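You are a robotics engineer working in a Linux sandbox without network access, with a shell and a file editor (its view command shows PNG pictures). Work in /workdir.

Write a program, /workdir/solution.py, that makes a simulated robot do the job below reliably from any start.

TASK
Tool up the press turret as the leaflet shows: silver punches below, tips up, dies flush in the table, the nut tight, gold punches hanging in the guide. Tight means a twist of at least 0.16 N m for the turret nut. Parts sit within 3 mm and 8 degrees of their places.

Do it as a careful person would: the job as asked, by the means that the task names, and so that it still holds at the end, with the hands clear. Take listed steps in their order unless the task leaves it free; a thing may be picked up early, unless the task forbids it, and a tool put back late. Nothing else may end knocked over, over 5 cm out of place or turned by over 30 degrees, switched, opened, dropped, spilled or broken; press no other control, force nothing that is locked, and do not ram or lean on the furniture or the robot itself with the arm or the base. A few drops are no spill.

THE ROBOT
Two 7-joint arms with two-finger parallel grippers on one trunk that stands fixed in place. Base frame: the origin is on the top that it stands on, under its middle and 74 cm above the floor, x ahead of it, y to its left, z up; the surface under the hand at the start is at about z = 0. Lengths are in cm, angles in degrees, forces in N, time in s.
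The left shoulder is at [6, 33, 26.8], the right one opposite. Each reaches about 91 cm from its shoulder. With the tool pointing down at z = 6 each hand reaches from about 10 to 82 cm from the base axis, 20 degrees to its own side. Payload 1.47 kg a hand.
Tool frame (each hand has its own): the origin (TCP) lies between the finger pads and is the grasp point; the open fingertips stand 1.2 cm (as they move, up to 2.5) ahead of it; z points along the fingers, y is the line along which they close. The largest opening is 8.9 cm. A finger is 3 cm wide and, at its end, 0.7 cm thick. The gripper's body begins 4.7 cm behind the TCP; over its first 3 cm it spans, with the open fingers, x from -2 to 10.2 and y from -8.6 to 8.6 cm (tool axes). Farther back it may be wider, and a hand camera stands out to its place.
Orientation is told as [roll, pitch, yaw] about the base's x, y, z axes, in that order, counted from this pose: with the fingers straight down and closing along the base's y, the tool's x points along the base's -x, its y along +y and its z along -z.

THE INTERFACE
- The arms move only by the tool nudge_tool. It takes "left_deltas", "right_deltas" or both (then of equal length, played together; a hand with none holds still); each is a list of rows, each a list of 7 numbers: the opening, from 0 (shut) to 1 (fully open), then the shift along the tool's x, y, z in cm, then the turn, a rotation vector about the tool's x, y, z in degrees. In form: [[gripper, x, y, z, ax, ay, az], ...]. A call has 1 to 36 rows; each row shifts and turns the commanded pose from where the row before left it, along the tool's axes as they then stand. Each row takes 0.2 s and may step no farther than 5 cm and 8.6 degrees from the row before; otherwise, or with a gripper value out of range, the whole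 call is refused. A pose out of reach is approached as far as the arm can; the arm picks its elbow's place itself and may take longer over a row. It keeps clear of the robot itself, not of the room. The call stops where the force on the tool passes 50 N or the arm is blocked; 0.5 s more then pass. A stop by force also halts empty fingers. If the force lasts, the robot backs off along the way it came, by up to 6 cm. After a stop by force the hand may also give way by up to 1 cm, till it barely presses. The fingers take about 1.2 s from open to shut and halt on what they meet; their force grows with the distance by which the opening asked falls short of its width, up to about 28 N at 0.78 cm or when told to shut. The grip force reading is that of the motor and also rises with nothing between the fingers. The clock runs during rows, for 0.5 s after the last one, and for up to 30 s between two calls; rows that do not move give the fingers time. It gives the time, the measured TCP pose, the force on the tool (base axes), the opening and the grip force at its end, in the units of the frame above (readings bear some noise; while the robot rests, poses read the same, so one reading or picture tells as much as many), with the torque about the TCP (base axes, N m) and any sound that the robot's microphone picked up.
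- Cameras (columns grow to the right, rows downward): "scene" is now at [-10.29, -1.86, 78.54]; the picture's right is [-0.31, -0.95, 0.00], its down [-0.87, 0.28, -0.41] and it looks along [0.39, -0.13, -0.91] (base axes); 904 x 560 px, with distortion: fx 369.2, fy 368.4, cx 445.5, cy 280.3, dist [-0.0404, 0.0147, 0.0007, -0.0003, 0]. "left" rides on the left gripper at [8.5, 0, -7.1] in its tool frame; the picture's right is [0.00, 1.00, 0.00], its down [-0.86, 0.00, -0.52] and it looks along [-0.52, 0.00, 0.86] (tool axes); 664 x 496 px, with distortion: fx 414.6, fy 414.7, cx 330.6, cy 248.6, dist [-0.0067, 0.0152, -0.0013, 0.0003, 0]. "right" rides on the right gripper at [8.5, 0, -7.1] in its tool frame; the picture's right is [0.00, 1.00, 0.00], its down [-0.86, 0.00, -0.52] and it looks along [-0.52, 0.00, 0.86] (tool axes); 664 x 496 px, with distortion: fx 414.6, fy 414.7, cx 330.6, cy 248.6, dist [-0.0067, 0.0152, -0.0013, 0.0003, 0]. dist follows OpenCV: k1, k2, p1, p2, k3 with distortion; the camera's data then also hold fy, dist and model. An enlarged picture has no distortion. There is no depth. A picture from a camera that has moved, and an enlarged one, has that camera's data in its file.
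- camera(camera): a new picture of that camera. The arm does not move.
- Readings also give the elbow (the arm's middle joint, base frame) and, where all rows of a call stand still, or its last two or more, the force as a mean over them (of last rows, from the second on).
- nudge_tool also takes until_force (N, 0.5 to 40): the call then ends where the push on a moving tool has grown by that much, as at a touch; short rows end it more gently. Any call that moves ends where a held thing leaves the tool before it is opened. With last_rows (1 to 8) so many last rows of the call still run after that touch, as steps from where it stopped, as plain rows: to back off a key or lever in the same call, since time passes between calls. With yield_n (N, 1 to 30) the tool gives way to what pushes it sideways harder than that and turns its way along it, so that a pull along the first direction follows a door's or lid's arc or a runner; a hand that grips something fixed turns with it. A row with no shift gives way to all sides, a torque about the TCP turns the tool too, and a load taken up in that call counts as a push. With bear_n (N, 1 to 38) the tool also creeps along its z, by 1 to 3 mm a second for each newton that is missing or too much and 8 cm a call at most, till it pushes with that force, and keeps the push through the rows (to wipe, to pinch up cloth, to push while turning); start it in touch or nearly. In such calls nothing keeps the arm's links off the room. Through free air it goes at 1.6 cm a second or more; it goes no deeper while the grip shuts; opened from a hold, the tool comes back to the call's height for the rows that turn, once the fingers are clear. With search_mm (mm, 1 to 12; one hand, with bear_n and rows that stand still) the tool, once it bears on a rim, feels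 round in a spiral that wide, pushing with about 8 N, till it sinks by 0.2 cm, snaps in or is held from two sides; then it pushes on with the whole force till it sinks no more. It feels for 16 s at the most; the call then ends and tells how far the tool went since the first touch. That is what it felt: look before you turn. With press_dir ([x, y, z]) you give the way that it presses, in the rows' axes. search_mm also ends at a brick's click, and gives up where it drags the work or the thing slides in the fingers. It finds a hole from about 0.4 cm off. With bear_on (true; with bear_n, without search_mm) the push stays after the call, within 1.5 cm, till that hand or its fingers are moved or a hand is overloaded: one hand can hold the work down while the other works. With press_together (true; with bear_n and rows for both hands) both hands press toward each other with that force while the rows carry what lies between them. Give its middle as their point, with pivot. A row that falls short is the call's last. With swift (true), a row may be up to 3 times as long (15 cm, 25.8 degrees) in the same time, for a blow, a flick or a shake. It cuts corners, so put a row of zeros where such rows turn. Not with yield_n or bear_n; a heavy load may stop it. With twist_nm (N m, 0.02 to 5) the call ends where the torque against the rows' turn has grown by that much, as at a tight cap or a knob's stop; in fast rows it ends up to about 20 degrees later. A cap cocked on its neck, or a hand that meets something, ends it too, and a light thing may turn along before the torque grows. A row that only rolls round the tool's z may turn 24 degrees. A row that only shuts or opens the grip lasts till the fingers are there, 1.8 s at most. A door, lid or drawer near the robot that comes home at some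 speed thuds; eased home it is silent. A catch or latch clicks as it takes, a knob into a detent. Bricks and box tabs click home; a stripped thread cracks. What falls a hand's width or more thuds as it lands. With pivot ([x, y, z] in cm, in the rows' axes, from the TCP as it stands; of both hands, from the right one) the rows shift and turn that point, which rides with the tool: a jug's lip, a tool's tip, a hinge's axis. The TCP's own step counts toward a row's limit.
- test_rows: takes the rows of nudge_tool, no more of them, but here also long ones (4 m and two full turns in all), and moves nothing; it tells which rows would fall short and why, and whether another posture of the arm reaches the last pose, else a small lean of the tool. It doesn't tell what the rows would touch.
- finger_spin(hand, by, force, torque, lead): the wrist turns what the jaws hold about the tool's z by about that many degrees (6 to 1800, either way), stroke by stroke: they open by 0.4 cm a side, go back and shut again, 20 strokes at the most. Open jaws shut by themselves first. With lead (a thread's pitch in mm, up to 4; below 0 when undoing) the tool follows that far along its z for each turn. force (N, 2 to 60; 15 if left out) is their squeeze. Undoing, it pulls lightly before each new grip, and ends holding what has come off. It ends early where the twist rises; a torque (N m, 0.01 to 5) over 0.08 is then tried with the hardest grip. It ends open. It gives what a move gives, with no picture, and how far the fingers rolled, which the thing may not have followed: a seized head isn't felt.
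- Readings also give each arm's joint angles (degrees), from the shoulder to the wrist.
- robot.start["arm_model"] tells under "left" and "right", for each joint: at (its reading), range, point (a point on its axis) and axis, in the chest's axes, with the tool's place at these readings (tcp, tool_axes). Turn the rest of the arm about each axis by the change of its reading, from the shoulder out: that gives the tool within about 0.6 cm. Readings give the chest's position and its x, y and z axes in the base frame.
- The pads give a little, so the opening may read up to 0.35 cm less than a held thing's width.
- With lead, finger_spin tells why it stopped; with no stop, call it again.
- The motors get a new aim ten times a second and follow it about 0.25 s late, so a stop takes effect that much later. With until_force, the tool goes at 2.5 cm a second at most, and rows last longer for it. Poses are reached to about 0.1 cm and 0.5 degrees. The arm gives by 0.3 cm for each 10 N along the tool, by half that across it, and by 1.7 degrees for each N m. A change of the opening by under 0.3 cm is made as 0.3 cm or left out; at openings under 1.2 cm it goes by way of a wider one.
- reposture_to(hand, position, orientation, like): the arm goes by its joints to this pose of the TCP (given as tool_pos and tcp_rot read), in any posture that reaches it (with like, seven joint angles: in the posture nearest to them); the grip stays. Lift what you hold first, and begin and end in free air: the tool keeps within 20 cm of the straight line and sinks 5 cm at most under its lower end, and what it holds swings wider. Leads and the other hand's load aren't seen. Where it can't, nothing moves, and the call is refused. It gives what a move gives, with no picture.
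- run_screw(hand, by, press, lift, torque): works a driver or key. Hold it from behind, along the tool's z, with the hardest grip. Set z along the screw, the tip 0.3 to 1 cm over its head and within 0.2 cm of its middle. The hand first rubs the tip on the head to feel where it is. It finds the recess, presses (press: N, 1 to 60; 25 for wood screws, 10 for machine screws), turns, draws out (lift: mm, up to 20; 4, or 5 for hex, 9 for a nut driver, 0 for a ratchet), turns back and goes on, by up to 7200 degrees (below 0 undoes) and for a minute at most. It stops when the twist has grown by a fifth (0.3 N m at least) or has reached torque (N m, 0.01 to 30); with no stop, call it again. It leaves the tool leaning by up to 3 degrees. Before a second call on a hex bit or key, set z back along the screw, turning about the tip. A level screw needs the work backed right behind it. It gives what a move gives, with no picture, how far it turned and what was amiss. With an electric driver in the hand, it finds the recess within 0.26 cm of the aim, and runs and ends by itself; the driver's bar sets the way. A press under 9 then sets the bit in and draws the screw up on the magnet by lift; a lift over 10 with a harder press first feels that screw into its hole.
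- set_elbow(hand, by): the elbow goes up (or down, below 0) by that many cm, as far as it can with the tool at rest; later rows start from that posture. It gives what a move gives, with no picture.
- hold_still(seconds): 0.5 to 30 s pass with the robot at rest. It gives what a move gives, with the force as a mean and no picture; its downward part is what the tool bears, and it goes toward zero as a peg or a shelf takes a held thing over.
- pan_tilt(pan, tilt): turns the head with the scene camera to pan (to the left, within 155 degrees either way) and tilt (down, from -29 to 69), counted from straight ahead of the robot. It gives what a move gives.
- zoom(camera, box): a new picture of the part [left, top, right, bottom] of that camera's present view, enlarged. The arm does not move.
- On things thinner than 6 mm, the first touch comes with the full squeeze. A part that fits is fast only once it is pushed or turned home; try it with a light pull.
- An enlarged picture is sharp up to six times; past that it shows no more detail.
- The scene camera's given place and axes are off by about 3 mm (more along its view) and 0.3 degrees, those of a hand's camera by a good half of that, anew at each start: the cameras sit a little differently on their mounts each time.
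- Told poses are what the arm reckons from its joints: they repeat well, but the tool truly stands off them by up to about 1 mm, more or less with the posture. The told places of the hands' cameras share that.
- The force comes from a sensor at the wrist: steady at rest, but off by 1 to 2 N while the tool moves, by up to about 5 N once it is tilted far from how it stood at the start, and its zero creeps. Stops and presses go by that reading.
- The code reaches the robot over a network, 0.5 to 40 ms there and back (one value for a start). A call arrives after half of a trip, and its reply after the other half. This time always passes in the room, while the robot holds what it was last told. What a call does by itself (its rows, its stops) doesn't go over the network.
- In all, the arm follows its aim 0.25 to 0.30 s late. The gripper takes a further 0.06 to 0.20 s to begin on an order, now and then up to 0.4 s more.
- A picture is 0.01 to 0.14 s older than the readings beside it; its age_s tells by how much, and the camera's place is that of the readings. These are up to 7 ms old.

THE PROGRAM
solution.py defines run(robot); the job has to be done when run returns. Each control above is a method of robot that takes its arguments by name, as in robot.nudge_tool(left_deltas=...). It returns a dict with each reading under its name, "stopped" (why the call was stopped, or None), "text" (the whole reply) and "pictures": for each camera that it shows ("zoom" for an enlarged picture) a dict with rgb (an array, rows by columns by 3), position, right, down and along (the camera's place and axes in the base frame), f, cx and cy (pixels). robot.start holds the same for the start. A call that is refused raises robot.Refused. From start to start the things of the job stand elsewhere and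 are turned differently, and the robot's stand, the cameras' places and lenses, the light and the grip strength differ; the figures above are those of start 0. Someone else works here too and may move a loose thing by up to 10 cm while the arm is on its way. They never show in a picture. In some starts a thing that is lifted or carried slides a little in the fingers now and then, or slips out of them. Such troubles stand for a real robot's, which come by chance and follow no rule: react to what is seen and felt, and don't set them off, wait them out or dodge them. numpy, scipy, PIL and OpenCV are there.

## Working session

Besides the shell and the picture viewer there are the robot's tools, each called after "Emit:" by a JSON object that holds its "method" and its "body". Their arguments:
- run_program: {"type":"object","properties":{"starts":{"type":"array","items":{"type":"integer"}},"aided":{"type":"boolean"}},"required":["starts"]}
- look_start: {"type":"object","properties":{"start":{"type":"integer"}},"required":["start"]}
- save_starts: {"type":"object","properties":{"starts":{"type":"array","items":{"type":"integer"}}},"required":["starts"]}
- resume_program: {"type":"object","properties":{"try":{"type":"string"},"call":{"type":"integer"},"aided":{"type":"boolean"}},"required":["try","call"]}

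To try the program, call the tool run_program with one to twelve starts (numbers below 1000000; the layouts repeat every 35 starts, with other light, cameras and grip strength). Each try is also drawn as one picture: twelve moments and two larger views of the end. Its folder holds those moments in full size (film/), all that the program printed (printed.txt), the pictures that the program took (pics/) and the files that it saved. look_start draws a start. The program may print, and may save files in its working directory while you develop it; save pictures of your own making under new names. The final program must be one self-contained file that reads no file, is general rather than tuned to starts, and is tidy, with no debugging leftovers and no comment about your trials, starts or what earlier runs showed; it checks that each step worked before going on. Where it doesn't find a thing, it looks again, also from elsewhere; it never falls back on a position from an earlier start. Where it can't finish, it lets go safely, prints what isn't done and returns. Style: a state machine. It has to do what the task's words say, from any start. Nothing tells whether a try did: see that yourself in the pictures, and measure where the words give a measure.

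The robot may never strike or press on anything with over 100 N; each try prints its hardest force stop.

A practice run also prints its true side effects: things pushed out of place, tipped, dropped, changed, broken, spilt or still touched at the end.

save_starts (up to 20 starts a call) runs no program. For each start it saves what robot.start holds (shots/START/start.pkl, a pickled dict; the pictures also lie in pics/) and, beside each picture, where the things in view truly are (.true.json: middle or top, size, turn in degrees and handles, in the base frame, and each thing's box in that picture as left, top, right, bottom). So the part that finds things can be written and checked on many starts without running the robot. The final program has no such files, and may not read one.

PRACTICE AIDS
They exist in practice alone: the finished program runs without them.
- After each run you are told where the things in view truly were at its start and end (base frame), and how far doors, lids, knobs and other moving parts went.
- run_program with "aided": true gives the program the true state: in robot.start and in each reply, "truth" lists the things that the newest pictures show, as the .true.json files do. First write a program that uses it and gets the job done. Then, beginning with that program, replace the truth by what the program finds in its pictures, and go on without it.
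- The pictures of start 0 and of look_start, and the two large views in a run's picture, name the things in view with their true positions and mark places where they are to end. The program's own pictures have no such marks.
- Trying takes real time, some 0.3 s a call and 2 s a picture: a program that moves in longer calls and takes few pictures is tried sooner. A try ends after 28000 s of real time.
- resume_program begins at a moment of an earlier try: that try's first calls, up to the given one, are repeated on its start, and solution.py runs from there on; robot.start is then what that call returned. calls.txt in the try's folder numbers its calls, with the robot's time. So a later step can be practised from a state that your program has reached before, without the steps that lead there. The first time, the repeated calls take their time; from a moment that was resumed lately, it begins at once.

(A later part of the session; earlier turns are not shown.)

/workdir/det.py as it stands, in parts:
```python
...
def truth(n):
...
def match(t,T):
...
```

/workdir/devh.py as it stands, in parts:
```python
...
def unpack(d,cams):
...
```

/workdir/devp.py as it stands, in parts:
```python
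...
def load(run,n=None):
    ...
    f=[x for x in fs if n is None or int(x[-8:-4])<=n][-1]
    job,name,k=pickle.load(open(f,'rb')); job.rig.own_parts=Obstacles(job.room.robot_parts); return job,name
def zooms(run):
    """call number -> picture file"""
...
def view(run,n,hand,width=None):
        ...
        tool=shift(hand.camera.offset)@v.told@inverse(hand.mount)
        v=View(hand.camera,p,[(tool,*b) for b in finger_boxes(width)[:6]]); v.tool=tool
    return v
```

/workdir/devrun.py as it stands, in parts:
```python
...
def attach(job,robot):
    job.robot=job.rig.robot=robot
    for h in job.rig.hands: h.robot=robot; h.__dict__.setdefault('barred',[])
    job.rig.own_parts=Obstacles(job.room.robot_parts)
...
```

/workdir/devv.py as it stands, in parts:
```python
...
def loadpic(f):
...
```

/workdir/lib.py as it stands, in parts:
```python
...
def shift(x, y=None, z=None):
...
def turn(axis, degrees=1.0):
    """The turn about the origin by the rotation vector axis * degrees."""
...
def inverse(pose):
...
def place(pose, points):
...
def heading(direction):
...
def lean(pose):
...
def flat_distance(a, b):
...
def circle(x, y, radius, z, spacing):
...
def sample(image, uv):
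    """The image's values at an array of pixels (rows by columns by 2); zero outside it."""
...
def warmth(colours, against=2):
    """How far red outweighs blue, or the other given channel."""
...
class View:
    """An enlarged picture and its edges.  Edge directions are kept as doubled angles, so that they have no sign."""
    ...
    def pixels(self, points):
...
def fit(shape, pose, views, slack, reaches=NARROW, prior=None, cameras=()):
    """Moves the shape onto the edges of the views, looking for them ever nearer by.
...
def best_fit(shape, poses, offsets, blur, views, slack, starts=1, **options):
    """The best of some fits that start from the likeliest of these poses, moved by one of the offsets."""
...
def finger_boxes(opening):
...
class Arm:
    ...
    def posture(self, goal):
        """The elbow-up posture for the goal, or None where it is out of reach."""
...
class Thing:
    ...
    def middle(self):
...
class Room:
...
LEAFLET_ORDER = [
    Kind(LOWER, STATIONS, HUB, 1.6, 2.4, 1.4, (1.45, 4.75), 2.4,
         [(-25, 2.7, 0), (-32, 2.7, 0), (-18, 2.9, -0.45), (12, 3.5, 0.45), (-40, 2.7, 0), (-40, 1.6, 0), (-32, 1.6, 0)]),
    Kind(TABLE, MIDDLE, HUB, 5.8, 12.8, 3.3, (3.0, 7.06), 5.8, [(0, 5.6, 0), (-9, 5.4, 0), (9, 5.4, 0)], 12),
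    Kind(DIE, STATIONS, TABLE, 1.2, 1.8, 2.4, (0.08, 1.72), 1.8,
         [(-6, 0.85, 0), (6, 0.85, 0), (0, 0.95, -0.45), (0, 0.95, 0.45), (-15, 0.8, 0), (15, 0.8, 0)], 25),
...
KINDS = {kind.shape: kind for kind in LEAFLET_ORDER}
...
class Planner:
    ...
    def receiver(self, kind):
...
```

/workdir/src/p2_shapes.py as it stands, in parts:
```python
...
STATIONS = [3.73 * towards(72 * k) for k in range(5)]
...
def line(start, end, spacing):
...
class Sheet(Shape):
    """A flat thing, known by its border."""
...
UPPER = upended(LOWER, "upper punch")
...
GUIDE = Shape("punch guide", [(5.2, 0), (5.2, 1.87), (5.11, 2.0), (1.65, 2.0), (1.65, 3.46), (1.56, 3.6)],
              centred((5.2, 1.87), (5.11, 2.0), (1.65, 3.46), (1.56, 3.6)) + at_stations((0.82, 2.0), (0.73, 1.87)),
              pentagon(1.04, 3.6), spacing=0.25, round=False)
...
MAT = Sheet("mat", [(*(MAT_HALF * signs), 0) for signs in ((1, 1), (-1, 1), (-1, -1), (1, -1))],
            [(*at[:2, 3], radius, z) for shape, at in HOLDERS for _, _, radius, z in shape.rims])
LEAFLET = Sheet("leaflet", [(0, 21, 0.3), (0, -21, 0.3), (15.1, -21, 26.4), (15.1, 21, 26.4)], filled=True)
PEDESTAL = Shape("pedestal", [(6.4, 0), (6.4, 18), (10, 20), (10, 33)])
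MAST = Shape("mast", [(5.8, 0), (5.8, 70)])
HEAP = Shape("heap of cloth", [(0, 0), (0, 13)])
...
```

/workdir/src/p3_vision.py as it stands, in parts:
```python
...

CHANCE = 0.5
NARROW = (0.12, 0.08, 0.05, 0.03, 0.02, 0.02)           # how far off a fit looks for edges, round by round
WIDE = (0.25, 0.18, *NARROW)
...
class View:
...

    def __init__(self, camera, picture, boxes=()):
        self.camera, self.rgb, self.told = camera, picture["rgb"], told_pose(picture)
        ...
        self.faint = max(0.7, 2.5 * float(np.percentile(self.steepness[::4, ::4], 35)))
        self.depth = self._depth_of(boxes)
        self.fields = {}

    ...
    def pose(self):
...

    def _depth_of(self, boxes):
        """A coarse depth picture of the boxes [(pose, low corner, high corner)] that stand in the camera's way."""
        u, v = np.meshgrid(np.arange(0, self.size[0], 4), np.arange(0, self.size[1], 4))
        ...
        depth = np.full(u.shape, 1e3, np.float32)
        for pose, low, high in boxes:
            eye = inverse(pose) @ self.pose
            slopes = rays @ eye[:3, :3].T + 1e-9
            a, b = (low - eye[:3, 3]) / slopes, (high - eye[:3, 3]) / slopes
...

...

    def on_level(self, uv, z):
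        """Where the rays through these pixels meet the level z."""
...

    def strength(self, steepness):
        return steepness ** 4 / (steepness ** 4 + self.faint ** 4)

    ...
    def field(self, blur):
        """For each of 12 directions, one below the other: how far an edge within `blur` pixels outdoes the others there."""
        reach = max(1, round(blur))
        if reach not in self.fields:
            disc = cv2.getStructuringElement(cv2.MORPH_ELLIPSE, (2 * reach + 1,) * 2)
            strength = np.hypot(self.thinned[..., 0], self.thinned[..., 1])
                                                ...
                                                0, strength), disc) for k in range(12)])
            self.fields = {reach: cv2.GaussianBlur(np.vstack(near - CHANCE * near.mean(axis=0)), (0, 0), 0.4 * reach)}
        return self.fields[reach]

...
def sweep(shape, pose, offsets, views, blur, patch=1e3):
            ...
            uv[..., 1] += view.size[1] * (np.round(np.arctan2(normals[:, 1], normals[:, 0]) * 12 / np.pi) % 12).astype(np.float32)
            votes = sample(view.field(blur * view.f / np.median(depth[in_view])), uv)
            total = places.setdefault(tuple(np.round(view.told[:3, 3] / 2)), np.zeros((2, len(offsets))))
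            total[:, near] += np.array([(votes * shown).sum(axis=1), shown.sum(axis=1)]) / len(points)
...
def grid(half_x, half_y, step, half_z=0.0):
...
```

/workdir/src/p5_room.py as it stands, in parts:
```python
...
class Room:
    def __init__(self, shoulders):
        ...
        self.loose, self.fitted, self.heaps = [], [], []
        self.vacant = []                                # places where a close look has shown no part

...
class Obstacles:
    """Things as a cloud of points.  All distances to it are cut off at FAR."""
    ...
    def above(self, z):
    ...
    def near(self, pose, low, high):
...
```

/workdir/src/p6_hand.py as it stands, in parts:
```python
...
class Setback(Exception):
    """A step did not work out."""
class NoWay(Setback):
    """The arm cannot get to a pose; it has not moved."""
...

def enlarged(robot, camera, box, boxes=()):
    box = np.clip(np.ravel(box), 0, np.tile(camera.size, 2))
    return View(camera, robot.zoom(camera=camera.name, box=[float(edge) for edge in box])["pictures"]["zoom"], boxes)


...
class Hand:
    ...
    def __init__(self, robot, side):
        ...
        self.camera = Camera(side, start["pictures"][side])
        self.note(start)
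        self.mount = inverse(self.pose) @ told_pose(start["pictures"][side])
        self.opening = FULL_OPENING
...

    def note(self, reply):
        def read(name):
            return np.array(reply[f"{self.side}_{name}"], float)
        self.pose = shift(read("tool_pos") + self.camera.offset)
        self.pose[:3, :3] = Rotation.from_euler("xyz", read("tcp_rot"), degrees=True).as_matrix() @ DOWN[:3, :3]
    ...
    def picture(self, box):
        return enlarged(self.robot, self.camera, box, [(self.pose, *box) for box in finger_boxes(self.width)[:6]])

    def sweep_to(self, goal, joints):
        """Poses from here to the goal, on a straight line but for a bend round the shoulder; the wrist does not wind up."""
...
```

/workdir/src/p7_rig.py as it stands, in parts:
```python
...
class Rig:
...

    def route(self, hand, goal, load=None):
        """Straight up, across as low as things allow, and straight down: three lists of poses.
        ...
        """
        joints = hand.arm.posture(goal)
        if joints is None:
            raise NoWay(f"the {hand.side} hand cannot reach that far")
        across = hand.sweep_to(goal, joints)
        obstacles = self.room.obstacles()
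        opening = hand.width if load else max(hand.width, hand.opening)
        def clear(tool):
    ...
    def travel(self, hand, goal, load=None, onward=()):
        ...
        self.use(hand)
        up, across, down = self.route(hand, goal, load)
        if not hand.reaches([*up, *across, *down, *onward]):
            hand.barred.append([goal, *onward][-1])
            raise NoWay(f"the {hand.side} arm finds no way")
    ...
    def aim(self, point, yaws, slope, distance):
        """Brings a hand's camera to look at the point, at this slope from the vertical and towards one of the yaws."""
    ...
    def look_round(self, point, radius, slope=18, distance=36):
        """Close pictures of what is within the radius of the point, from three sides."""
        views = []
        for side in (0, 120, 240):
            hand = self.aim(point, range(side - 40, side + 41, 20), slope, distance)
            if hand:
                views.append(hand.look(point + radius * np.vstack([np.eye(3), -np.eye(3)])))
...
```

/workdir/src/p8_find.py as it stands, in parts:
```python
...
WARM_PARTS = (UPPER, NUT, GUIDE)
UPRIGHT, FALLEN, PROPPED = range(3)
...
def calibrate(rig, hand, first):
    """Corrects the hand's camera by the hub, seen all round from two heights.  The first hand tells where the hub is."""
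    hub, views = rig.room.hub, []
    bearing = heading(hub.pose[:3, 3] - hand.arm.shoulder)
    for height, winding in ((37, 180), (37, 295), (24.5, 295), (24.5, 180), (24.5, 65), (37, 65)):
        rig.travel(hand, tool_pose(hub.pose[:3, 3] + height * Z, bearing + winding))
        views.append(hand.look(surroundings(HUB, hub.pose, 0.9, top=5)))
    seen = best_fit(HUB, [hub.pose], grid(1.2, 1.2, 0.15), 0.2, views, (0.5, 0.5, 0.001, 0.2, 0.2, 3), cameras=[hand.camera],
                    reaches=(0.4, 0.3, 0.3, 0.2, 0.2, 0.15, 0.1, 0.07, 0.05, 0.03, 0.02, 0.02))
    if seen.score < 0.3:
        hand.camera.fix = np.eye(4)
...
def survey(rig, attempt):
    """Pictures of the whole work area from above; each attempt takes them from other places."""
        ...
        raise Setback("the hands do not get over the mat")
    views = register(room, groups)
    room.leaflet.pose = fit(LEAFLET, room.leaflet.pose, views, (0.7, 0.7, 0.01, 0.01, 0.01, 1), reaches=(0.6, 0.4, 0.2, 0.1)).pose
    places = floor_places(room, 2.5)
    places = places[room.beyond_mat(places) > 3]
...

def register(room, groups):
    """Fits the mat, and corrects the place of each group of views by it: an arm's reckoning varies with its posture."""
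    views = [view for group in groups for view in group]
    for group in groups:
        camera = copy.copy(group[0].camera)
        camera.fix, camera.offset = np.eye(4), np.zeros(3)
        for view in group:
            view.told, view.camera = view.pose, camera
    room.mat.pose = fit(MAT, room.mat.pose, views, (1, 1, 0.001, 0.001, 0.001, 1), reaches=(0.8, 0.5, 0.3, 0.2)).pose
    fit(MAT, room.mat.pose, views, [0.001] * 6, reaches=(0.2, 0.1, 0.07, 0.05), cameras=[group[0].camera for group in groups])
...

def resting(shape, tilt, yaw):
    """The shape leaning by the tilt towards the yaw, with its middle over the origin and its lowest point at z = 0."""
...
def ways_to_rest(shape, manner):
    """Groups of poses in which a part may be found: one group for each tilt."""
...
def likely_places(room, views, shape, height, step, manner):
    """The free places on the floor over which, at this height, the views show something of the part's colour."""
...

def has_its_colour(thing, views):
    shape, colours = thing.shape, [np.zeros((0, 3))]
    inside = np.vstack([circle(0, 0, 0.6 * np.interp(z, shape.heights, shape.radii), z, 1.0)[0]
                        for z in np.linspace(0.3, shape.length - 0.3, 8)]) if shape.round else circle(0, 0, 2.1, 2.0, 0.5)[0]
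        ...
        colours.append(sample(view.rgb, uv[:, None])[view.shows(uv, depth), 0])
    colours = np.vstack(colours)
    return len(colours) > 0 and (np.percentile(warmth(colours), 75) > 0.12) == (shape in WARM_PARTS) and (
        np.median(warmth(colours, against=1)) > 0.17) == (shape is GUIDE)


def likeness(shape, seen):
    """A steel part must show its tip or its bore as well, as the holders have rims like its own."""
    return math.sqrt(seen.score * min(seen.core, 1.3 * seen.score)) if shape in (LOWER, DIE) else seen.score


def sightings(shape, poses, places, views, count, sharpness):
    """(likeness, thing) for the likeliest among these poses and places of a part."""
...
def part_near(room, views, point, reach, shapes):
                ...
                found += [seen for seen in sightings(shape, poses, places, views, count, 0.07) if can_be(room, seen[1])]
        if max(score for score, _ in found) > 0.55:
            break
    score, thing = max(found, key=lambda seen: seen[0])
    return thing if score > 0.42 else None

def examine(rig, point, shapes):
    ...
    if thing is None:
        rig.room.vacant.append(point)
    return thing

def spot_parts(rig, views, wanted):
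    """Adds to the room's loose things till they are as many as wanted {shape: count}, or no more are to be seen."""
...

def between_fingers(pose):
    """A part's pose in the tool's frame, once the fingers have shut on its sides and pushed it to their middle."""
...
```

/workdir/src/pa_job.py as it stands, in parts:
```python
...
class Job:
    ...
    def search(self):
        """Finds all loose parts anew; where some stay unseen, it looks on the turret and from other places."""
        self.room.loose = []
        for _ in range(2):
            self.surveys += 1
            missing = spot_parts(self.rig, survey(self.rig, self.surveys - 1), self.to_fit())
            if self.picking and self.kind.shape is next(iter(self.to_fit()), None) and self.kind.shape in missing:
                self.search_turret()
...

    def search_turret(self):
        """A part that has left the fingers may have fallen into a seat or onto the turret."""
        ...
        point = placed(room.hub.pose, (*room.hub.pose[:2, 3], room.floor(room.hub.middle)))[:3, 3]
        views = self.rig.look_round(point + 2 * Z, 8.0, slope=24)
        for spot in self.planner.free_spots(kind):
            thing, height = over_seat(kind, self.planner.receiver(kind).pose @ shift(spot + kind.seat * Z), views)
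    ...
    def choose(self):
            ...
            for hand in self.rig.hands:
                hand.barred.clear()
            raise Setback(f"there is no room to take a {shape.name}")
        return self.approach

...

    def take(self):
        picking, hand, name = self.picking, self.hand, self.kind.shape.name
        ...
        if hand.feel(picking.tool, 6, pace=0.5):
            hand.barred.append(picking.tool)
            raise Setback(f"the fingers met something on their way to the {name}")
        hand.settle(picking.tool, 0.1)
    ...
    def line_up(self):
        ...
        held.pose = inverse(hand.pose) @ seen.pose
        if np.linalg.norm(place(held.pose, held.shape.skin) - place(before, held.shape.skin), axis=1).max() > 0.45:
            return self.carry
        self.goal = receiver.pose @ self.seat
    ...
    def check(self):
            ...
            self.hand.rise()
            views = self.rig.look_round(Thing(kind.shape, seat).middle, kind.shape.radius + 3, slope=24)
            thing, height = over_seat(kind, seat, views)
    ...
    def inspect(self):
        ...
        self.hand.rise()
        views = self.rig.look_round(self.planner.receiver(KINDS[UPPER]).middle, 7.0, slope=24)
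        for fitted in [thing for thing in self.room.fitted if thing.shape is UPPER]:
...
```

View /workdir/tmp/a.png

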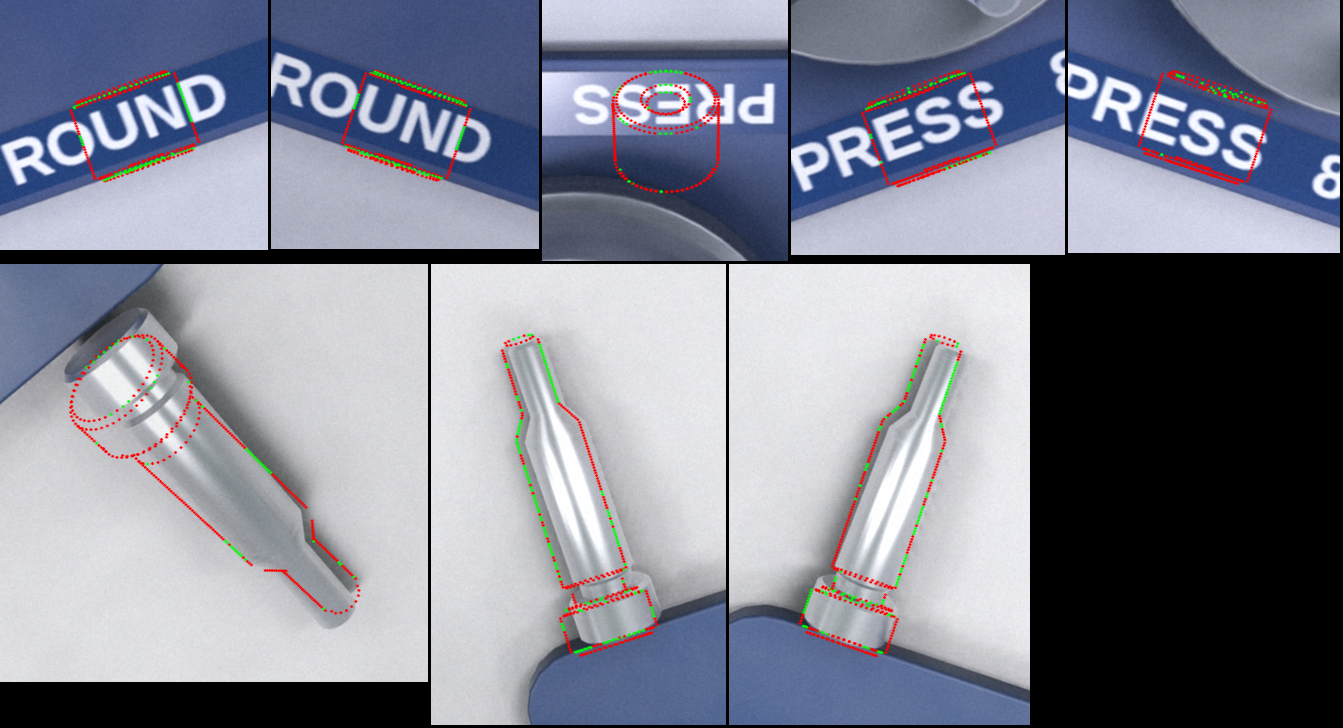

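```bash
cd /workdir && cat > t42.py <<'E'
"""cache: (run, views(best camera per view), thing) for examine calls"""
from t40 import *
from devh import pack
D=[]
for run in sys.argv[2:]:
    z=zooms(run)
    for n,p,ks,res in examines(run):
        job,_=load(run,max(n,140) if n==45 else n); room=job.room; room.loose=[]; room.fitted=[]
        m=re.match(r"\('([a-z ]+)', array\(\[([^\]]*)\]\), (\d+)",res)
        shapes=[k.shape for k in LEAFLET_ORDER if m and k.shape.name==m.group(1)]
        VV=getviews(job,run,ks)
        if shapes and shapes[0].round:
            shape=shapes[0]; mid=np.array(m.group(2).split(','),float); tilt=int(m.group(3))
            poses=[shift(mid)@turn(Z,y)@turn(Y,tilt)@shift(0,0,-shape.length/2) for y in range(0,360,4 if tilt>5 else 360)]
            best=None
            for combo in itertools.product((0,1),repeat=len(ks)):
                views=[VV[c][i] for i,c in enumerate(combo)]
                s=best_fit(shape,poses,np.zeros((1,3)),0.1,views,(0.1,0.1,0.1,2,2,2),reaches=(0.15,0.1,0.07,0.07))
                sc=s.score-0.3*np.linalg.norm(Thing(shape,s.pose).middle-mid)
                if best is None or sc>best[0]: best=(sc,combo,s)
            D.append(dict(run=run,n=n,p=p,ks=ks,combo=best[1],shape=shape.name,pose=best[2].pose))
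        elif not shapes:
            D.append(dict(run=run,n=n,p=p,ks=ks,combo=(int(p[1]<-13),)*len(ks),shape=None,pose=None))
pickle.dump(D,open(sys.argv[1],'wb'))
E
(timeout 560 python3 t42.py tmp/exA.pkl 023_start59 023_start40 023_start48 > tmp/a.txt 2>&1 &); timeout 560 python3 t42.py tmp/exB.pkl 023_start49 022_start1 022_start13 022_start4 022_start17 > tmp/b.txt 2>&1; sleep 10; cat tmp/a.txt tmp/b.txt; cat > t43.py <<'E'
from t40 import *
D=pickle.load(open('tmp/exA.pkl','rb'))+pickle.load(open('tmp/exB.pkl','rb'))
NAMES={k.shape.name:k.shape for k in LEAFLET_ORDER}
def case(d):
    job,_=load(d['run'],max(d['n'],140) if d['n']==45 else d['n']); room=job.room; room.loose=[]; room.fitted=[]; z=zooms(d['run'])
    return room,[View(job.rig.hands[c].camera,loadpic(z[k])) for c,k in zip(d['combo'],d['ks'])]
if __name__=='__main__':
  for d in D:
    if d['shape'] not in ('die','lower punch'): continue
    room,views=case(d); shape=NAMES[d['shape']]; th=Thing(shape,d['pose'])
    s=fit(shape,th.pose,views,(0.1,0.1,0.1,2,2,2),reaches=(0.07,))
    inside=np.vstack([circle(0,0,0.6*np.interp(z,shape.heights,shape.radii),z,0.2)[0] for z in np.linspace(0.3,shape.length-0.3,12)])
    C=[];S=[]
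    for v in views:
        uv,dp=v.pixels(place(th.pose,inside)); C.append(sample(v.rgb,uv[:,None])[:,0]); S.append(sample(v.steepness,uv[:,None])[:,0])
    C=np.vstack(C); S=np.concatenate(S); w=warmth(C); b=C.mean(1)
    print(d['run'][9:],d['ks'][0],shape.name[:3],th.middle.round(0),'%3.0f'%lean(th.pose),'s %.2f c %.2f'%(s.score,s.core),'w25/50 %.2f %.2f'%tuple(np.percentile(w,(25,50))),'b %3.0f %3.0f'%tuple(np.percentile(b,(30,90))),'steep %.1f'%S.mean())
E
python3 t43.py
```

```text
59 88 die [44. 19.  1.]  26 s 0.77 c 0.71 w25/50 -0.14 -0.13 b  68  89 steep 2.8
59 97 low [48.  5.  1.]  95 s 0.73 c 0.73 w25/50 -0.08 -0.07 b 146 229 steep 4.4
59 222 die [44. 19.  1.]  46 s 0.81 c 0.74 w25/50 -0.14 -0.13 b  68  98 steep 4.2
59 231 low [48.  5.  1.]  93 s 0.62 c 0.48 w25/50 -0.08 -0.07 b 163 254 steep 4.0
59 278 die [44. 19.  1.]  46 s 0.81 c 0.76 w25/50 -0.14 -0.13 b  70 104 steep 4.2
59 287 low [48.  5.  1.]  94 s 0.60 c 0.47 w25/50 -0.08 -0.07 b 157 254 steep 3.9
59 362 die [ 19. -12.   2.]  67 s 0.45 c 0.53 w25/50 -0.41 -0.22 b  84 242 steep 12.3
59 389 low [46.  6.  1.] 110 s 0.40 c 0.45 w25/50 -0.08 -0.07 b 150 209 steep 4.1
59 402 low [48.  5.  1.]  94 s 0.74 c 0.83 w25/50 -0.08 -0.07 b 140 228 steep 4.2
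59 427 low [21. 14.  2.]  94 s 0.67 c 0.72 w25/50 -0.09 -0.08 b 138 220 steep 5.6
59 640 die [18. -6.  2.]  72 s 0.55 c 0.56 w25/50 -0.42 -0.25 b  79 241 steep 8.9
59 722 die [ 18. -22.   2.]  73 s 0.70 c 0.68 w25/50 -0.44 -0.37 b  76 244 steep 11.9
59 738 die [ 18. -20.   2.]  73 s 0.70 c 0.68 w25/50 -0.44 -0.27 b  78 240 steep 14.4
59 835 die [18. -4.  2.]  73 s 0.55 c 0.51 w25/50 -0.41 -0.16 b  87 245 steep 10.5
59 848 die [18. -6.  2.]  73 s 0.56 c 0.58 w25/50 -0.43 -0.28 b  79 239 steep 9.5
59 952 die [44. 19.  2.]  51 s 0.79 c 0.70 w25/50 -0.14 -0.12 b  61  91 steep 3.9
59 981 die [39. 11.  2.]   0 s 0.87 c 0.88 w25/50 -0.13 -0.13 b  77 102 steep 2.2
40 88 low [35. 15.  4.]   0 s 0.74 c 0.67 w25/50 -0.19 -0.15 b 102 171 steep 2.5
40 100 low [24. 20.  4.]   0 s 0.73 c 0.61 w25/50 -0.15 -0.09 b 106 178 steep 2.6
40 116 die [44. -1.  1.]  27 s 0.77 c 0.75 w25/50 -0.09 -0.08 b  72 102 steep 2.4
40 125 die [44. 20.  1.]  26 s 0.76 c 0.74 w25/50 -0.09 -0.09 b  79  85 steep 2.7
40 134 die [ 45. -11.   1.]  89 s 0.69 c 0.62 w25/50 -0.09 -0.08 b  89 215 steep 5.1
40 344 die [39. 17.  2.]  90 s 0.76 c 0.61 w25/50 -0.09 -0.08 b  77 150 steep 3.3
40 368 die [39. 17.  2.]   1 s 0.83 c 0.86 w25/50 -0.09 -0.08 b  85  99 steep 2.6
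48 93 die [45. 36.  1.]  91 s 0.84 c 0.77 w25/50 -0.10 -0.09 b  66 144 steep 3.4
48 121 die [45. 44.  1.]  91 s 0.83 c 0.76 w25/50 -0.10 -0.10 b  70 145 steep 3.4
48 322 die [39.  5.  2.]  91 s 0.80 c 0.57 w25/50 -0.10 -0.09 b  58 108 steep 3.1
48 345 die [39. 35.  2.]   0 s 0.89 c 0.93 w25/50 -0.10 -0.10 b  64  72 steep 2.4
48 387 die [39. 36.  2.]   0 s 0.89 c 0.94 w25/50 -0.10 -0.10 b  65 159 steep 3.5
49 88 die [44. -6.  1.]  26 s 0.82 c 0.80 w25/50 -0.07 -0.07 b  81  99 steep 2.5
49 97 low [46. 18.  1.]  94 s 0.79 c 0.81 w25/50 -0.03 -0.03 b 163 252 steep 4.4
49 206 low [39. 17.  2.]  94 s 0.79 c 0.82 w25/50 -0.04 -0.03 b 166 254 steep 4.8
49 338 die [39. -1.  2.]   1 s 0.86 c 0.86 w25/50 -0.10 -0.09 b  91 112 steep 2.8
1 88 die [44. -8.  2.]  28 s 0.82 c 0.78 w25/50 -0.08 -0.07 b  78  98 steep 2.9
1 97 die [ 44. -14.   2.]  29 s 0.84 c 0.86 w25/50 -0.08 -0.07 b  81  89 steep 3.0
1 146 low [39. 14.  5.]   0 s 0.84 c 0.82 w25/50 -0.16 -0.08 b 110 200 steep 3.3
1 270 die [ 44. -14.   2.]  31 s 0.85 c 0.84 w25/50 -0.14 -0.11 b  49  79 steep 3.2
1 279 die [44. -8.  2.]  32 s 0.83 c 0.76 w25/50 -0.14 -0.11 b  44  78 steep 3.2
1 361 die [38.  2.  2.]   1 s 0.89 c 0.90 w25/50 -0.09 -0.08 b  86 253 steep 4.4
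1 422 die [39.  2.  2.]   0 s 0.91 c 0.93 w25/50 -0.13 -0.13 b  81  89 steep 2.7
1 462 die [39. -1.  2.]   0 s 0.91 c 0.93 w25/50 -0.13 -0.12 b  81 101 steep 3.1
13 112 die [45. 36.  1.]  90 s 0.84 c 0.76 w25/50 -0.15 -0.14 b  76 137 steep 3.7
13 121 die [45. 43.  1.]  91 s 0.83 c 0.72 w25/50 -0.15 -0.15 b  76 135 steep 3.7
13 299 die [39.  5.  2.]  17 s 0.75 c 0.86 w25/50 -0.15 -0.14 b  79 247 steep 3.8
13 331 die [39.  5.  2.]   0 s 0.90 c 0.91 w25/50 -0.15 -0.14 b  85 245 steep 4.1
13 393 die [39. 35.  2.]   1 s 0.84 c 0.88 w25/50 -0.15 -0.14 b  76 193 steep 4.0
13 485 die [45. 44.  1.]  91 s 0.84 c 0.73 w25/50 -0.15 -0.15 b  72 121 steep 3.8
13 507 die [39. 35.  2.]   0 s 0.86 c 0.89 w25/50 -0.15 -0.15 b  78  85 steep 2.3
13 542 die [39.  5.  2.]   0 s 0.89 c 0.92 w25/50 -0.15 -0.14 b  75 154 steep 3.7
4 97 low [48. 17.  1.]  95 s 0.78 c 0.78 w25/50 -0.09 -0.08 b 190 254 steep 4.1
4 167 low [22. 19.  5.]   0 s 0.81 c 0.81 w25/50 -0.20 -0.11 b 110 199 steep 2.7
4 176 low [48. 18.  1.]  93 s 0.65 c 0.62 w25/50 -0.09 -0.08 b 180 254 steep 4.4
4 234 low [48. 17.  1.]  94 s 0.77 c 0.80 w25/50 -0.10 -0.09 b 136 226 steep 3.9
17 88 die [43. -5.  2.]   0 s 0.86 c 0.87 w25/50 -0.13 -0.13 b  77 249 steep 3.6
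17 97 die [41.  8.  2.]   1 s 0.85 c 0.87 w25/50 -0.13 -0.13 b  75 243 steep 3.3
17 106 low [ 25. -23.   5.]   0 s 0.84 c 0.83 w25/50 -0.20 -0.17 b  95 166 steep 2.8
17 115 die [23.  6.  2.]   1 s 0.86 c 0.89 w25/50 -0.13 -0.13 b  86 229 steep 3.8
17 191 low [22. 19.  5.]   0 s 0.82 c 0.74 w25/50 -0.20 -0.15 b 101 172 steep 2.5
```

```bash
cd /workdir && mkdir -p bak && cp -r src bak/src_05 && python3 - <<'E'
import re
def sub(f,a,b,n=1):
    s=open('src/'+f).read(); assert s.count(a)>=1,(f,a); assert n!=1 or s.count(a)==1,(f,a,s.count(a)); open('src/'+f,'w').write(s.replace(a,b))
# ---- vision: memory, finger boxes
sub('p3_vision.py','''        """For each of 12 directions, one below the other: how far an edge within `blur` pixels outdoes the others there."""''',
'''        """For each of 12 directions, one below the other: how far an edge within `blur` pixels outdoes the others there.

        It is kept in bytes, in which a full vote counts VOTE.
        """''')
sub('p3_vision.py','''            self.fields = {reach: cv2.GaussianBlur(np.vstack(near - CHANCE * near.mean(axis=0)), (0, 0), 0.4 * reach)}
''','''            votes = cv2.GaussianBlur(np.vstack(near - CHANCE * near.mean(axis=0)), (0, 0), 0.4 * reach)
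            self.fields = {reach: np.round((votes + CHANCE) * VOTE).astype(np.uint8)}
''')
sub('p3_vision.py','''np.median(depth[in_view])), uv)
''','''np.median(depth[in_view])), uv) / np.float32(VOTE) - CHANCE
''')
sub('p3_vision.py','CHANCE = 0.5\n','CHANCE, VOTE = 0.5, 160\n')
sub('p3_vision.py','''    def __init__(self, camera, picture, boxes=()):''','''    def __init__(self, camera, picture, eye=None, boxes=()):''')
sub('p3_vision.py','self.depth = self._depth_of(boxes)','self.depth = self._depth_of(eye, boxes)')
sub('p3_vision.py','''    def _depth_of(self, boxes):
        """A coarse depth picture of the boxes [(pose, low corner, high corner)] that stand in the camera's way."""''',
'''    def _depth_of(self, eye, boxes):
        """A coarse depth picture of boxes [(low corner, high corner)] in the way, in whose frame the camera's pose is `eye`."""''')
sub('p3_vision.py','''        for pose, low, high in boxes:
            eye = inverse(pose) @ self.pose
''','''        for low, high in boxes:
''')
s=open('src/p3_vision.py').read()
a=s.index('    def on_level('); b=s.index('    def strength('); s=s[:a]+s[b:]; open('src/p3_vision.py','w').write(s)
# ---- hand
sub('p6_hand.py','''def enlarged(robot, camera, box, boxes=()):''','''def enlarged(robot, camera, box, *in_the_way):''')
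sub('p6_hand.py','''["pictures"]["zoom"], boxes)''','''["pictures"]["zoom"], *in_the_way)''')
sub('p6_hand.py','''        self.note(start)
        self.mount''','''        self.misreading = np.zeros(3)                   # by how much the newest picture has corrected the tool's place
        self.note(start)
        self.mount''')
sub('p6_hand.py','shift(read("tool_pos") + self.camera.offset)','shift(read("tool_pos") + self.camera.offset + self.misreading)')
sub('p6_hand.py','''        return enlarged(self.robot, self.camera, box, [(self.pose, *box) for box in finger_boxes(self.width)[:6]])
''','''        """The tool's place is taken anew from the camera's, so that what is seen and what is done agree."""
        view = enlarged(self.robot, self.camera, box, self.mount @ self.camera.fix, finger_boxes(self.width)[:6])
        correction = (view.told @ inverse(self.mount) - self.pose)[:3, 3] + self.camera.offset
        self.misreading, self.pose = self.misreading + correction, shift(correction) @ self.pose
        return view
''')
# ---- rig
sub('p7_rig.py','''        joints = hand.arm.posture(goal)
        if joints is None:
            raise NoWay(f"the {hand.side} hand cannot reach that far")
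        across = hand.sweep_to(goal, joints)
''','''        across = hand.sweep_to(goal, joints)
''')
sub('p7_rig.py','def route(self, hand, goal, load=None):','def route(self, hand, goal, joints, load):')
sub('p7_rig.py','''        up, across, down = self.route(hand, goal, load)
        if not hand.reaches([*up, *across, *down, *onward]):
''','''        joints = hand.arm.posture(goal)
        up, across, down = ([], [], []) if joints is None else self.route(hand, goal, joints, load)
        if joints is None or not hand.reaches([*up, *across, *down, *onward]):
''')
sub('p7_rig.py','''from three sides."""
        views = []
        for side in (0, 120, 240):
            hand = self.aim(point, range(side - 40, side + 41, 20), slope, distance)
''','''from three sides, or failing one from above."""
        views = []
        for yaws, slope in [(range(side - 40, side + 41, 20), slope) for side in (0, 120, 240)] + [(range(0, 360, 30), 0)]:
            hand = len(views) < 3 and self.aim(point, yaws, slope, distance)
''')
# ---- room / shapes
sub('p5_room.py','''        self.vacant = []                                # places where a close look has shown no part''',
'''        self.doubted = []                               # places where only a close look is to be trusted''')
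sub('p8_find.py','room.vacant','room.doubted',0)
sub('p2_shapes.py','''LEAFLET = Sheet("leaflet", [(0, 21, 0.3), (0, -21, 0.3), (15.1, -21, 26.4), (15.1, 21, 26.4)], filled=True)
''','''LEAFLET = Sheet("leaflet", [(0, 21, 0.3), (0, -21, 0.3), (15.1, -21, 26.4), (15.1, 21, 26.4)], filled=True)
LEAFLET.skin = np.vstack([LEAFLET.skin, *(line((0, y, 0.3), (19.3, y, 0.3), 0.8)[0] for y in (-21, 21))])       # with its foot
''')
# ---- finding
sub('p8_find.py','''    hub, views = rig.room.hub, []
''','''    hub, views, misreadings = rig.room.hub, [], []
''')
sub('p8_find.py','''top=5)))
    seen = best_fit''','''top=5)))
        misreadings.append(hand.pose[:3, :3].T @ hand.misreading)
    hand.mount = shift(np.mean(misreadings, axis=0)) @ hand.mount
    seen = best_fit''')
sub('p8_find.py','''    views = register(room, groups)
    room.leaflet.pose = fit(LEAFLET, room.leaflet.pose, views, (0.7, 0.7, 0.01, 0.01, 0.01, 1), reaches=(0.6, 0.4, 0.2, 0.1)).pose
''','''    views = [view for group in groups for view in group]
    room.mat.pose = fit(MAT, room.mat.pose, views, (1, 1, 0.001, 0.001, 0.001, 1), reaches=(0.8, 0.5, 0.3, 0.2)).pose
    register(room.mat, groups)
    seen = best_fit(LEAFLET, [room.leaflet.pose], grid(1.5, 1.5, 0.15), 0.15, views, (0.5, 0.5, 0.01, 0.01, 0.01, 1), starts=6,
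                    reaches=(0.3, 0.2, 0.15, 0.1))
    room.leaflet = Thing(LEAFLET, seen.pose, 0.4 if seen.score > 0.5 else 1.0)
''')
s=open('src/p8_find.py').read()
a=s.index('def register('); b=s.index('def resting(')
s=s[:a]+'''def register(landmark, groups):
    """Corrects the place of each group of views by a thing that they show: an arm's reckoning varies with its posture."""
    cameras = [copy.copy(group[0].camera) for group in groups]
    for group, camera in zip(groups, cameras):
        camera.fix, camera.offset = np.eye(4), np.zeros(3)
        for view in group:
            view.told, view.camera = view.pose, camera
    fit(landmark.shape, landmark.pose, sum(groups, []), [0.001] * 6, reaches=(0.2, 0.1, 0.07, 0.05), cameras=cameras)


'''+s[b:]
a=s.index('    colours = np.vstack(colours)'); b=s.index('def likeness(')
s=s[:a]+'''    colours = np.vstack(colours)
    if not len(colours):
        return False
    cold, warm = np.percentile(warmth(colours), (25, 75))
    if shape in WARM_PARTS:
        return warm > 0.12 and (np.median(warmth(colours, against=1)) > 0.17) == (shape is GUIDE)
    return warm < 0.12 and warm - cold < 0.24


'''+s[b:]
open('src/p8_find.py','w').write(s)
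sub('p8_find.py','''def has_its_colour(thing, views):
''','''def has_its_colour(thing, views):
    """The guide is red, the nut and the upper punches are golden, and steel is of one grey, unlike the mat's labels."""
''')
sub('p8_find.py','''for score, _ in found) > 0.55:''','''for score, _ in found) > 0.62:''')
sub('p8_find.py','''return thing if score > 0.42 else None''','''return thing if score > 0.46 else None''')
s=open('src/p8_find.py').read()
a=s.index('def spot_parts('); b=s.index('def between_fingers(')
s=s[:a]+'''def spot_parts(rig, views, wanted, known):
    """Adds to the room's loose things till they are as many as wanted {shape: count}, or no more are to be seen.

    It begins with the places of the known things.  What the views leave in doubt is examined from close by.
    """
    room, examined = rig.room, []

    def missing():
        return collections.Counter(wanted) - collections.Counter(thing.shape for thing in room.loose)

    def among(points, thing):
        return any(flat_distance(thing.middle, point) < 2 for point in points)

    def still_there():
        for thing in known:
            yield from sightings(thing.shape, [thing.pose], np.zeros((1, 3)), views, 1, 0.05)

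    def anywhere(manner):
        for shape, count in missing().items():
            for poses in ways_to_rest(shape, manner):
                height = 1.8 * Thing(shape, poses[0]).middle[2] if shape.round else 2.5
                places = likely_places(room, views, shape, height, 0.3 if shape.round else 0.45, manner)
                yield from sightings(shape, poses, places, views, count + (6 if shape.round and manner != PROPPED else 1), 0.05)

    for found, sure, doubtful in ((still_there(), 0.42, 0.25), (anywhere(UPRIGHT), 0.44, 0.36),
                                  (anywhere(FALLEN), math.inf, 0.2), (anywhere(PROPPED), math.inf, 0.25)):
        patience = len(examined) + 6
        for score, thing in sorted(found, key=lambda seen: -seen[0]):
            if thing.shape not in missing() or any(overlap(thing, other) for other in room.loose):
                continue
            if score > sure and can_be(room, thing) and not among(room.doubted, thing):
                room.loose.append(thing)
            elif score > doubtful and len(examined) < patience and not among(examined, thing):
                part = examine(rig, thing.middle, missing())
                (room.loose if part else examined).append(part or thing.middle)
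    return missing()


'''+s[b:]
open('src/p8_find.py','w').write(s)
# ---- job
sub('pa_job.py','''        self.room.loose = []
        for _ in range(2):
            self.surveys += 1
            missing = spot_parts(self.rig, survey(self.rig, self.surveys - 1), self.to_fit())
''','''        known, self.room.loose = self.room.loose, []
        for _ in range(2):
            self.surveys += 1
            missing = spot_parts(self.rig, survey(self.rig, self.surveys - 1), self.to_fit(), known)
''')
sub('pa_job.py','''        views = self.rig.look_round(point + 2 * Z, 8.0, slope=24)
''','''        views = self.look_round_turret(kind, point + 2 * Z, 8.0)
''')
sub('pa_job.py','''    def search_turret(self):''','''    def look_round_turret(self, kind, point, radius):
        views = self.rig.look_round(point, radius, slope=24)
        if kind.spots is STATIONS:
            register(self.planner.receiver(kind), [[view] for view in views])
        return views

    def search_turret(self):''')
sub('pa_job.py','''self.rig.look_round(Thing(kind.shape, seat).middle, kind.shape.radius + 3, slope=24)''','''self.look_round_turret(kind, Thing(kind.shape, seat).middle, kind.shape.radius + 4)''')
sub('pa_job.py','''self.rig.look_round(self.planner.receiver(KINDS[UPPER]).middle, 7.0, slope=24)''','''self.look_round_turret(KINDS[UPPER], self.planner.receiver(KINDS[UPPER]).middle, 7.0)''')
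sub('pa_job.py','''                hand.barred.clear()
''','''                hand.barred.clear()
            self.room.doubted += [thing.middle for thing in things]
''')
sub('pa_job.py','''            hand.barred.append(picking.tool)
            raise Setback(f"the fingers met something on their way to the {name}")''','''            raise self.bad_picking(f"the fingers met something on their way to the {name}")''')
sub('pa_job.py','''            hand.barred.append(picking.tool)
            raise Setback(f"the fingers missed the {name}")''','''            raise self.bad_picking(f"the fingers missed the {name}")''')
sub('pa_job.py','''    def take(self):''','''    def bad_picking(self, complaint):
        self.hand.barred.append(self.picking.tool)
        self.room.doubted.append(self.picking.thing.middle)
        return Setback(complaint)

    def take(self):''')
sub('pa_job.py','''axis=1).max() > 0.45:
            return self.carry''','''axis=1).max() > 0.45 * self.tries:
            return self.carry''')
E
sed -i 's/v=View(hand.camera,p,\[(tool,\*b) for b in finger_boxes(width)\[:6\]\])/v=View(hand.camera,p,hand.mount@hand.camera.fix,finger_boxes(width)[:6])/' devp.py
python3 - <<'E'
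s=open('/workdir/devp.py').read()
s=s.replace("job.rig.own_parts=Obstacles(job.room.robot_parts); return job,name","attach(job,None); return job,name")
open('/workdir/devp.py','w').write(s)
s=open('/workdir/devrun.py').read()
s=s.replace("h.__dict__.setdefault('barred',[])","h.__dict__.setdefault('barred',[]); h.__dict__.setdefault('misreading',np.zeros(3))\n    job.room.__dict__.setdefault('doubted',[])")
open('/workdir/devrun.py','w').write(s)
E
./build.sh; grep -n "on_level" src/* ; cat t20.py | head -30; ls runs/016_start28
```

```text
from devrun import *
job,name,n=pickle.load(open('runs/017_start1/state_0111.pkl','rb')); attach(job,None)
P=job.planner; room=job.room
dy=float(sys.argv[1])
for t in (room.hub,room.mat,room.leaflet,*room.loose,*room.heaps): t.pose=shift(0,dy,0)@t.pose
for kind in LEAFLET_ORDER:
    for k in range(len(kind.spots)):
        t0=time.time()
        things=[t for t in room.loose if t.shape is kind.shape]
        o=P.direct(things)
        if not o:
            print(kind.shape.name,'no direct',things[0].middle,round(lean(things[0].pose)),time.time()-t0); 
            th=things[0]; room.loose.remove(th); room.fitted.append(Thing(kind.shape,P.receiver(kind).pose@shift(P.free_spots(kind)[0]+kind.seat*Z),0.05)); continue
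        e,p=o[0]; grip=p.grip
        room.loose.remove(p.thing)
        s=next(s for spot in P.free_spots(kind) if (s:=P.seatings(kind,spot,grip,p.hand)))
        print(kind.shape.name,p.thing.middle,'lean %.0f'%lean(p.thing.pose),p.hand.side,'e %.1f'%e,'grip',grip[:3,3],'slant %.0f'%angle_between(grip[:3,2],-Z),'drop %.2f'%kind.drop(grip),'seat e %.1f'%s[0][0],s[0][3][:3,3],'yaw %.0f'%attitude(s[0][2])[0],'t %.1f'%(time.time()-t0))
        job.rig.working=p.hand
        room.fitted.append(Thing(kind.shape,P.receiver(kind).pose@s[0][3],0.05))
S.pkl
calls.txt
film
film.png
log.txt
pics
printed.txt
solution.py
```

```bash
cd /workdir && grep -l "S.pkl" *.py; f=$(grep -l "S.pkl" t*.py | sort -V | tail -1); echo $f; cat $f | head -40; cat runs/016_start28/solution.py | head -30
```

```text
det.py
devrun.py
record.py

import sys; sys.path.insert(0,'/workdir')
from devh import *
from lib import *
def run(robot):
    quiet(); log_fits(); robot=Counted(robot); t0=time.time()
    rig=Rig(robot); rig.unfold(); print([h.joints for h in rig.hands],robot.clock)
    find_fixtures(rig,0)
    for k,h in enumerate(rig.hands[::-1]):
        calibrate(rig,h,k==0); print(h.camera.fix[:3,3],turn_of(h.camera.fix),h.camera.offset,robot.clock,h.joints)
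    views=[]
    for x,y in ((-6,33),(9,22),(-6,8),(9,-6),(-6,-20),(9,-33)):
        views+=rig.look_down(*place(rig.room.mat.pose,(x,y,0))[:2]); print(rig.working.side,rig.working.joints,attitude(rig.working.pose)[0],robot.clock)
    print(robot.clock,time.time()-t0,time.process_time())
    pickle.dump(dict(views=[pack(v) for v in views],cams={c.name:c for c in [rig.scene]+[h.camera for h in rig.hands]},mat=rig.room.mat.pose,hub=rig.room.hub.pose,leaflet=rig.room.leaflet.pose),open('S.pkl','wb'))
```

```bash
cd /workdir && cat det.py | head -50; python3 - <<'E'
import json,glob
for s in range(35):
    for f in glob.glob(f'/workdir/shots/{s}/pics/*.true.json'):
        t=json.load(open(f)); t=t if isinstance(t,list) else t.get('things',t)
        l=[(x['centre'],x['yaw']) for x in t if 'leaflet' in x['name']]
        if l: print(s,l[0],end='; '); break
E
```

```text
from devh import *; from lib import *; from devv import *; import glob,json,sys
NAMES={'lower punch':LOWER,'upper punch':UPPER,'turret die':DIE,'turret nut':NUT,'die table':TABLE,'punch guide':GUIDE}
def truth(n):
    out={}
    for f in glob.glob(f'/workdir/shots/{n%35}/pics/*.true.json'):
        d=json.load(open(f))
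        for t in (d if isinstance(d,list) else d.get('things',d)):
            if t['name'] in NAMES: out[tuple(t['centre'])]=(NAMES[t['name']],np.array(t['centre']),t['tilt'])
    return list(out.values())
def load(d,scene=False):
    S=pickle.load(open(d+'/S.pkl','rb')); views=[unpack(v,S['cams']) for v in S['views'] if v['cam']!='scene']
    room=Room([(6,33,0),(6,-33,0)]); room.mat=Thing(MAT,S['mat']); room.hub=Thing(HUB,S['hub']); room.leaflet=Thing(LEAFLET,S['leaflet'],1)
    views=register(room,[views[k:k+4] for k in range(0,len(views),4)],1)
    room.leaflet.pose=fit(LEAFLET,room.leaflet.pose,views,(.7,.7,.01,.01,.01,1),reaches=(.6,.4,.2,.1)).pose
    if scene:
        sv=[unpack(v,S['cams']) for v in S['views'] if v['cam']=='scene']
        f=fit(MAT,room.mat.pose,sv,[1e-3]*6,reaches=(.8,.6,.5,.3,.2,.1,.05,.05),cameras=[sv[0].camera])
        h=fit(HUB,room.hub.pose,sv,(.3,.3,.3,.01,.01,1)); print('scene',f.score,h.score,h.pose[:3,3]-room.hub.pose[:3,3],[round(v.f/85) for v in sv])
        views+=sv
    return room,views
def match(t,T):
    m=[x for x in T if x[0] is t.shape and np.linalg.norm(x[1]-t.middle)<1]
    return (f'TRUE err {np.linalg.norm(m[0][1]-t.middle):.2f} tilt {m[0][2]}' if m else '')
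def draw(room,views,name):
    ims=[overlay(v,[(t.shape,t.pose) for t in room.loose]) for v in views]; tile(ims,out=name,width=2700)
if __name__=='__main__':
  s0=lib.sightings; C=[]
  def sg(*a): r=s0(*a); C.extend((s,t,a[4]) for s,t in r); return r
  lib.sightings=sg
  for d in sys.argv[1:]:
    room,views=load(d); T=truth(int(d.split('start')[1])); C.clear()
    t=time.time(); ok=spot_parts(room,views,{TABLE:1,GUIDE:1,LOWER:5,UPPER:5,DIE:5,NUT:1}); print(d,ok,'%.1fs'%(time.time()-t),'truth unmatched',[(x[0].name,x[1],x[2]) for x in T if not any(match(t,[x]) for t in room.loose)])
    C.sort(key=lambda c:-c[0]); nrej=0
    for s,t,up in C:
        acc=t in room.loose
        if not acc and any(overlap(t,o) and o.shape is t.shape and (o.shape is DIE or angle_between(o.pose[:3,2],t.pose[:3,2])<15) for o in room.loose): continue
        nrej+=not acc
        if (acc and (s<.47 or lean(t.pose)>3)) or (not acc and nrej<=2): print(f'   {"ACC" if acc else "rej"} {s:.2f} {t.shape.name:12s} {t.middle} lean {lean(t.pose):.0f} to {heading(t.pose[:3,2]):.0f} h {room.height_over_floor(t.shape,t.pose):.2f} {match(t,T)}')
10 ([57.0, -10.4, 13.3], -89.0); 12 ([58.5, -13.0, 13.3], -90.0); 25 ([58.5, 17.0, 13.3], -90.0); 28 ([58.5, 17.0, 13.3], -90.0); 
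```

```bash
cd /workdir && cat > t44.py <<'E'
"""survey + spot_parts on recorded views, examine stubbed by truth"""
from det import *
import resource, types
for d in sys.argv[1:]:
    S=pickle.load(open(f'runs/016_start{d}/S.pkl','rb')); views=[unpack(v,S['cams']) for v in S['views'] if v['cam']!='scene']
    room=Room([(6,33,0),(6,-33,0)]); room.mat=Thing(MAT,S['mat']); room.hub=Thing(HUB,S['hub']); room.leaflet=Thing(LEAFLET,S['leaflet'],1)
    groups=[views[k:k+4] for k in range(0,len(views),4)]; it=iter(groups)
    rig=types.SimpleNamespace(room=room,working=None,look_down=lambda p: next(it,[]))
    T=truth(int(d)); ex=[]
    def examine(rig,point,shapes):
        m=[x for x in T if x[0] in shapes and flat_distance(x[1],point)<2.4 and not any(flat_distance(t.middle,x[1])<1 for t in room.loose)]
        ex.append((point.round(0)[:2].tolist(),bool(m)))
        if m: return Thing(m[0][0],shift(m[0][1])@turn(Y,m[0][2])@shift(0,0,-m[0][0].length/2))
    lib.examine=examine
    b0=lib.best_fit
    def bf(shape,*a,**k):
        r=b0(shape,*a,**k)
        if shape is LEAFLET: print(d,'leaflet %.2f'%r.score,place(r.pose,(9.65,0,0))[:2],round(heading(r.pose[:3,0]),1),'scene',place(S['leaflet'],(9.65,0,0))[:2],end=' ')
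        return r
    lib.best_fit=bf; t=time.time()
    v=survey(rig,0); miss=spot_parts(rig,v,{TABLE:1,GUIDE:1,LOWER:5,UPPER:5,DIE:5,NUT:1},[]); lib.best_fit=b0
    print('%.0fs'%(time.time()-t),'missing',{k.name:c for k,c in miss.items()},'ex',sum(e[1] for e in ex),'+',[e[0] for e in ex if not e[1]],'unmatched',[(x[0].name,x[1],x[2]) for x in T if not any(match(t,[x]) for t in room.loose)],'MB',resource.getrusage(0).ru_maxrss//1024,end=' ')
    known,room.loose=room.loose,[]; ex.clear(); t=time.time()
    miss=spot_parts(rig,v,{TABLE:1,GUIDE:1,LOWER:5,UPPER:5,DIE:5,NUT:1},[k for k in known if lean(k.pose)<10]); print('again %.0fs'%(time.time()-t),len(ex),sum(miss.values()),flush=True)
    del v,views,groups,S,it,rig
E
(timeout 570 python3 t44.py 0 4 5 11 12 13 > tmp/a.txt 2>&1 &); timeout 570 python3 t44.py 14 15 22 24 28 33 > tmp/b.txt 2>&1; sleep 8; cat tmp/a.txt tmp/b.txt | cut -c1-330
```

```text
0 leaflet 0.77 [ 57.57 -16.96] 2.3 scene [ 58.34 -16.56] 57s missing {'upper punch': 1} ex 2 + [[24.0, -49.0]] unmatched [] MB 551 again 45s 3 1
4 leaflet 0.16 [ 56.64 -18.52] 1.3 scene [ 58.27 -18.36] 35s missing {} ex 1 + [] unmatched [] MB 554 again 19s 1 0
5 leaflet 0.16 [ 56.89 -14.72] 0.0 scene [ 58.52 -13.76] 29s missing {} ex 3 + [] unmatched [] MB 554 again 11s 3 0
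11 leaflet 0.90 [ 58.51 -13.32] -0.5 scene [ 59.55 -13.34] 41s missing {} ex 1 + [] unmatched [] MB 557 again 22s 1 0
12 leaflet 0.19 [ 56.38 -13.02] -0.8 scene [ 58.18 -12.69] 30s missing {} ex 1 + [] unmatched [] MB 557 again 10s 1 0
13 leaflet 0.14 [57.28 12.93] -1.5 scene [58.69 13.27] 33s missing {} ex 3 + [] unmatched [] MB 558 again 14s 3 0
14 leaflet 0.19 [ 55.56 -16.52] 2.2 scene [ 57.22 -16.14] 46s missing {} ex 2 + [] unmatched [] MB 547 again 28s 2 0
15 leaflet 0.89 [ 58.06 -11.33] -0.2 scene [ 58.86 -11.79] 55s missing {'upper punch': 1} ex 1 + [[28.0, -51.0], [28.0, -48.0]] unmatched [] MB 562 again 35s 3 1
22 leaflet 0.21 [ 57.91 -18.71] 0.1 scene [ 59.06 -18.47] 28s missing {} ex 2 + [] unmatched [] MB 562 again 10s 1 0
24 leaflet 0.90 [ 56.74 -17.56] 1.2 scene [ 57.02 -17.38] 46s missing {} ex 2 + [] unmatched [] MB 562 again 33s 2 0
28 leaflet 0.89 [58.37 16.89] -0.1 scene [59.08 17.46] 45s missing {} ex 2 + [] unmatched [] MB 562 again 26s 2 0
33 leaflet 0.24 [56.61 -9.83] 6.4 scene [57.6  -9.61] 22s missing {} ex 1 + [] unmatched [] MB 562 again 8s 1 0
```

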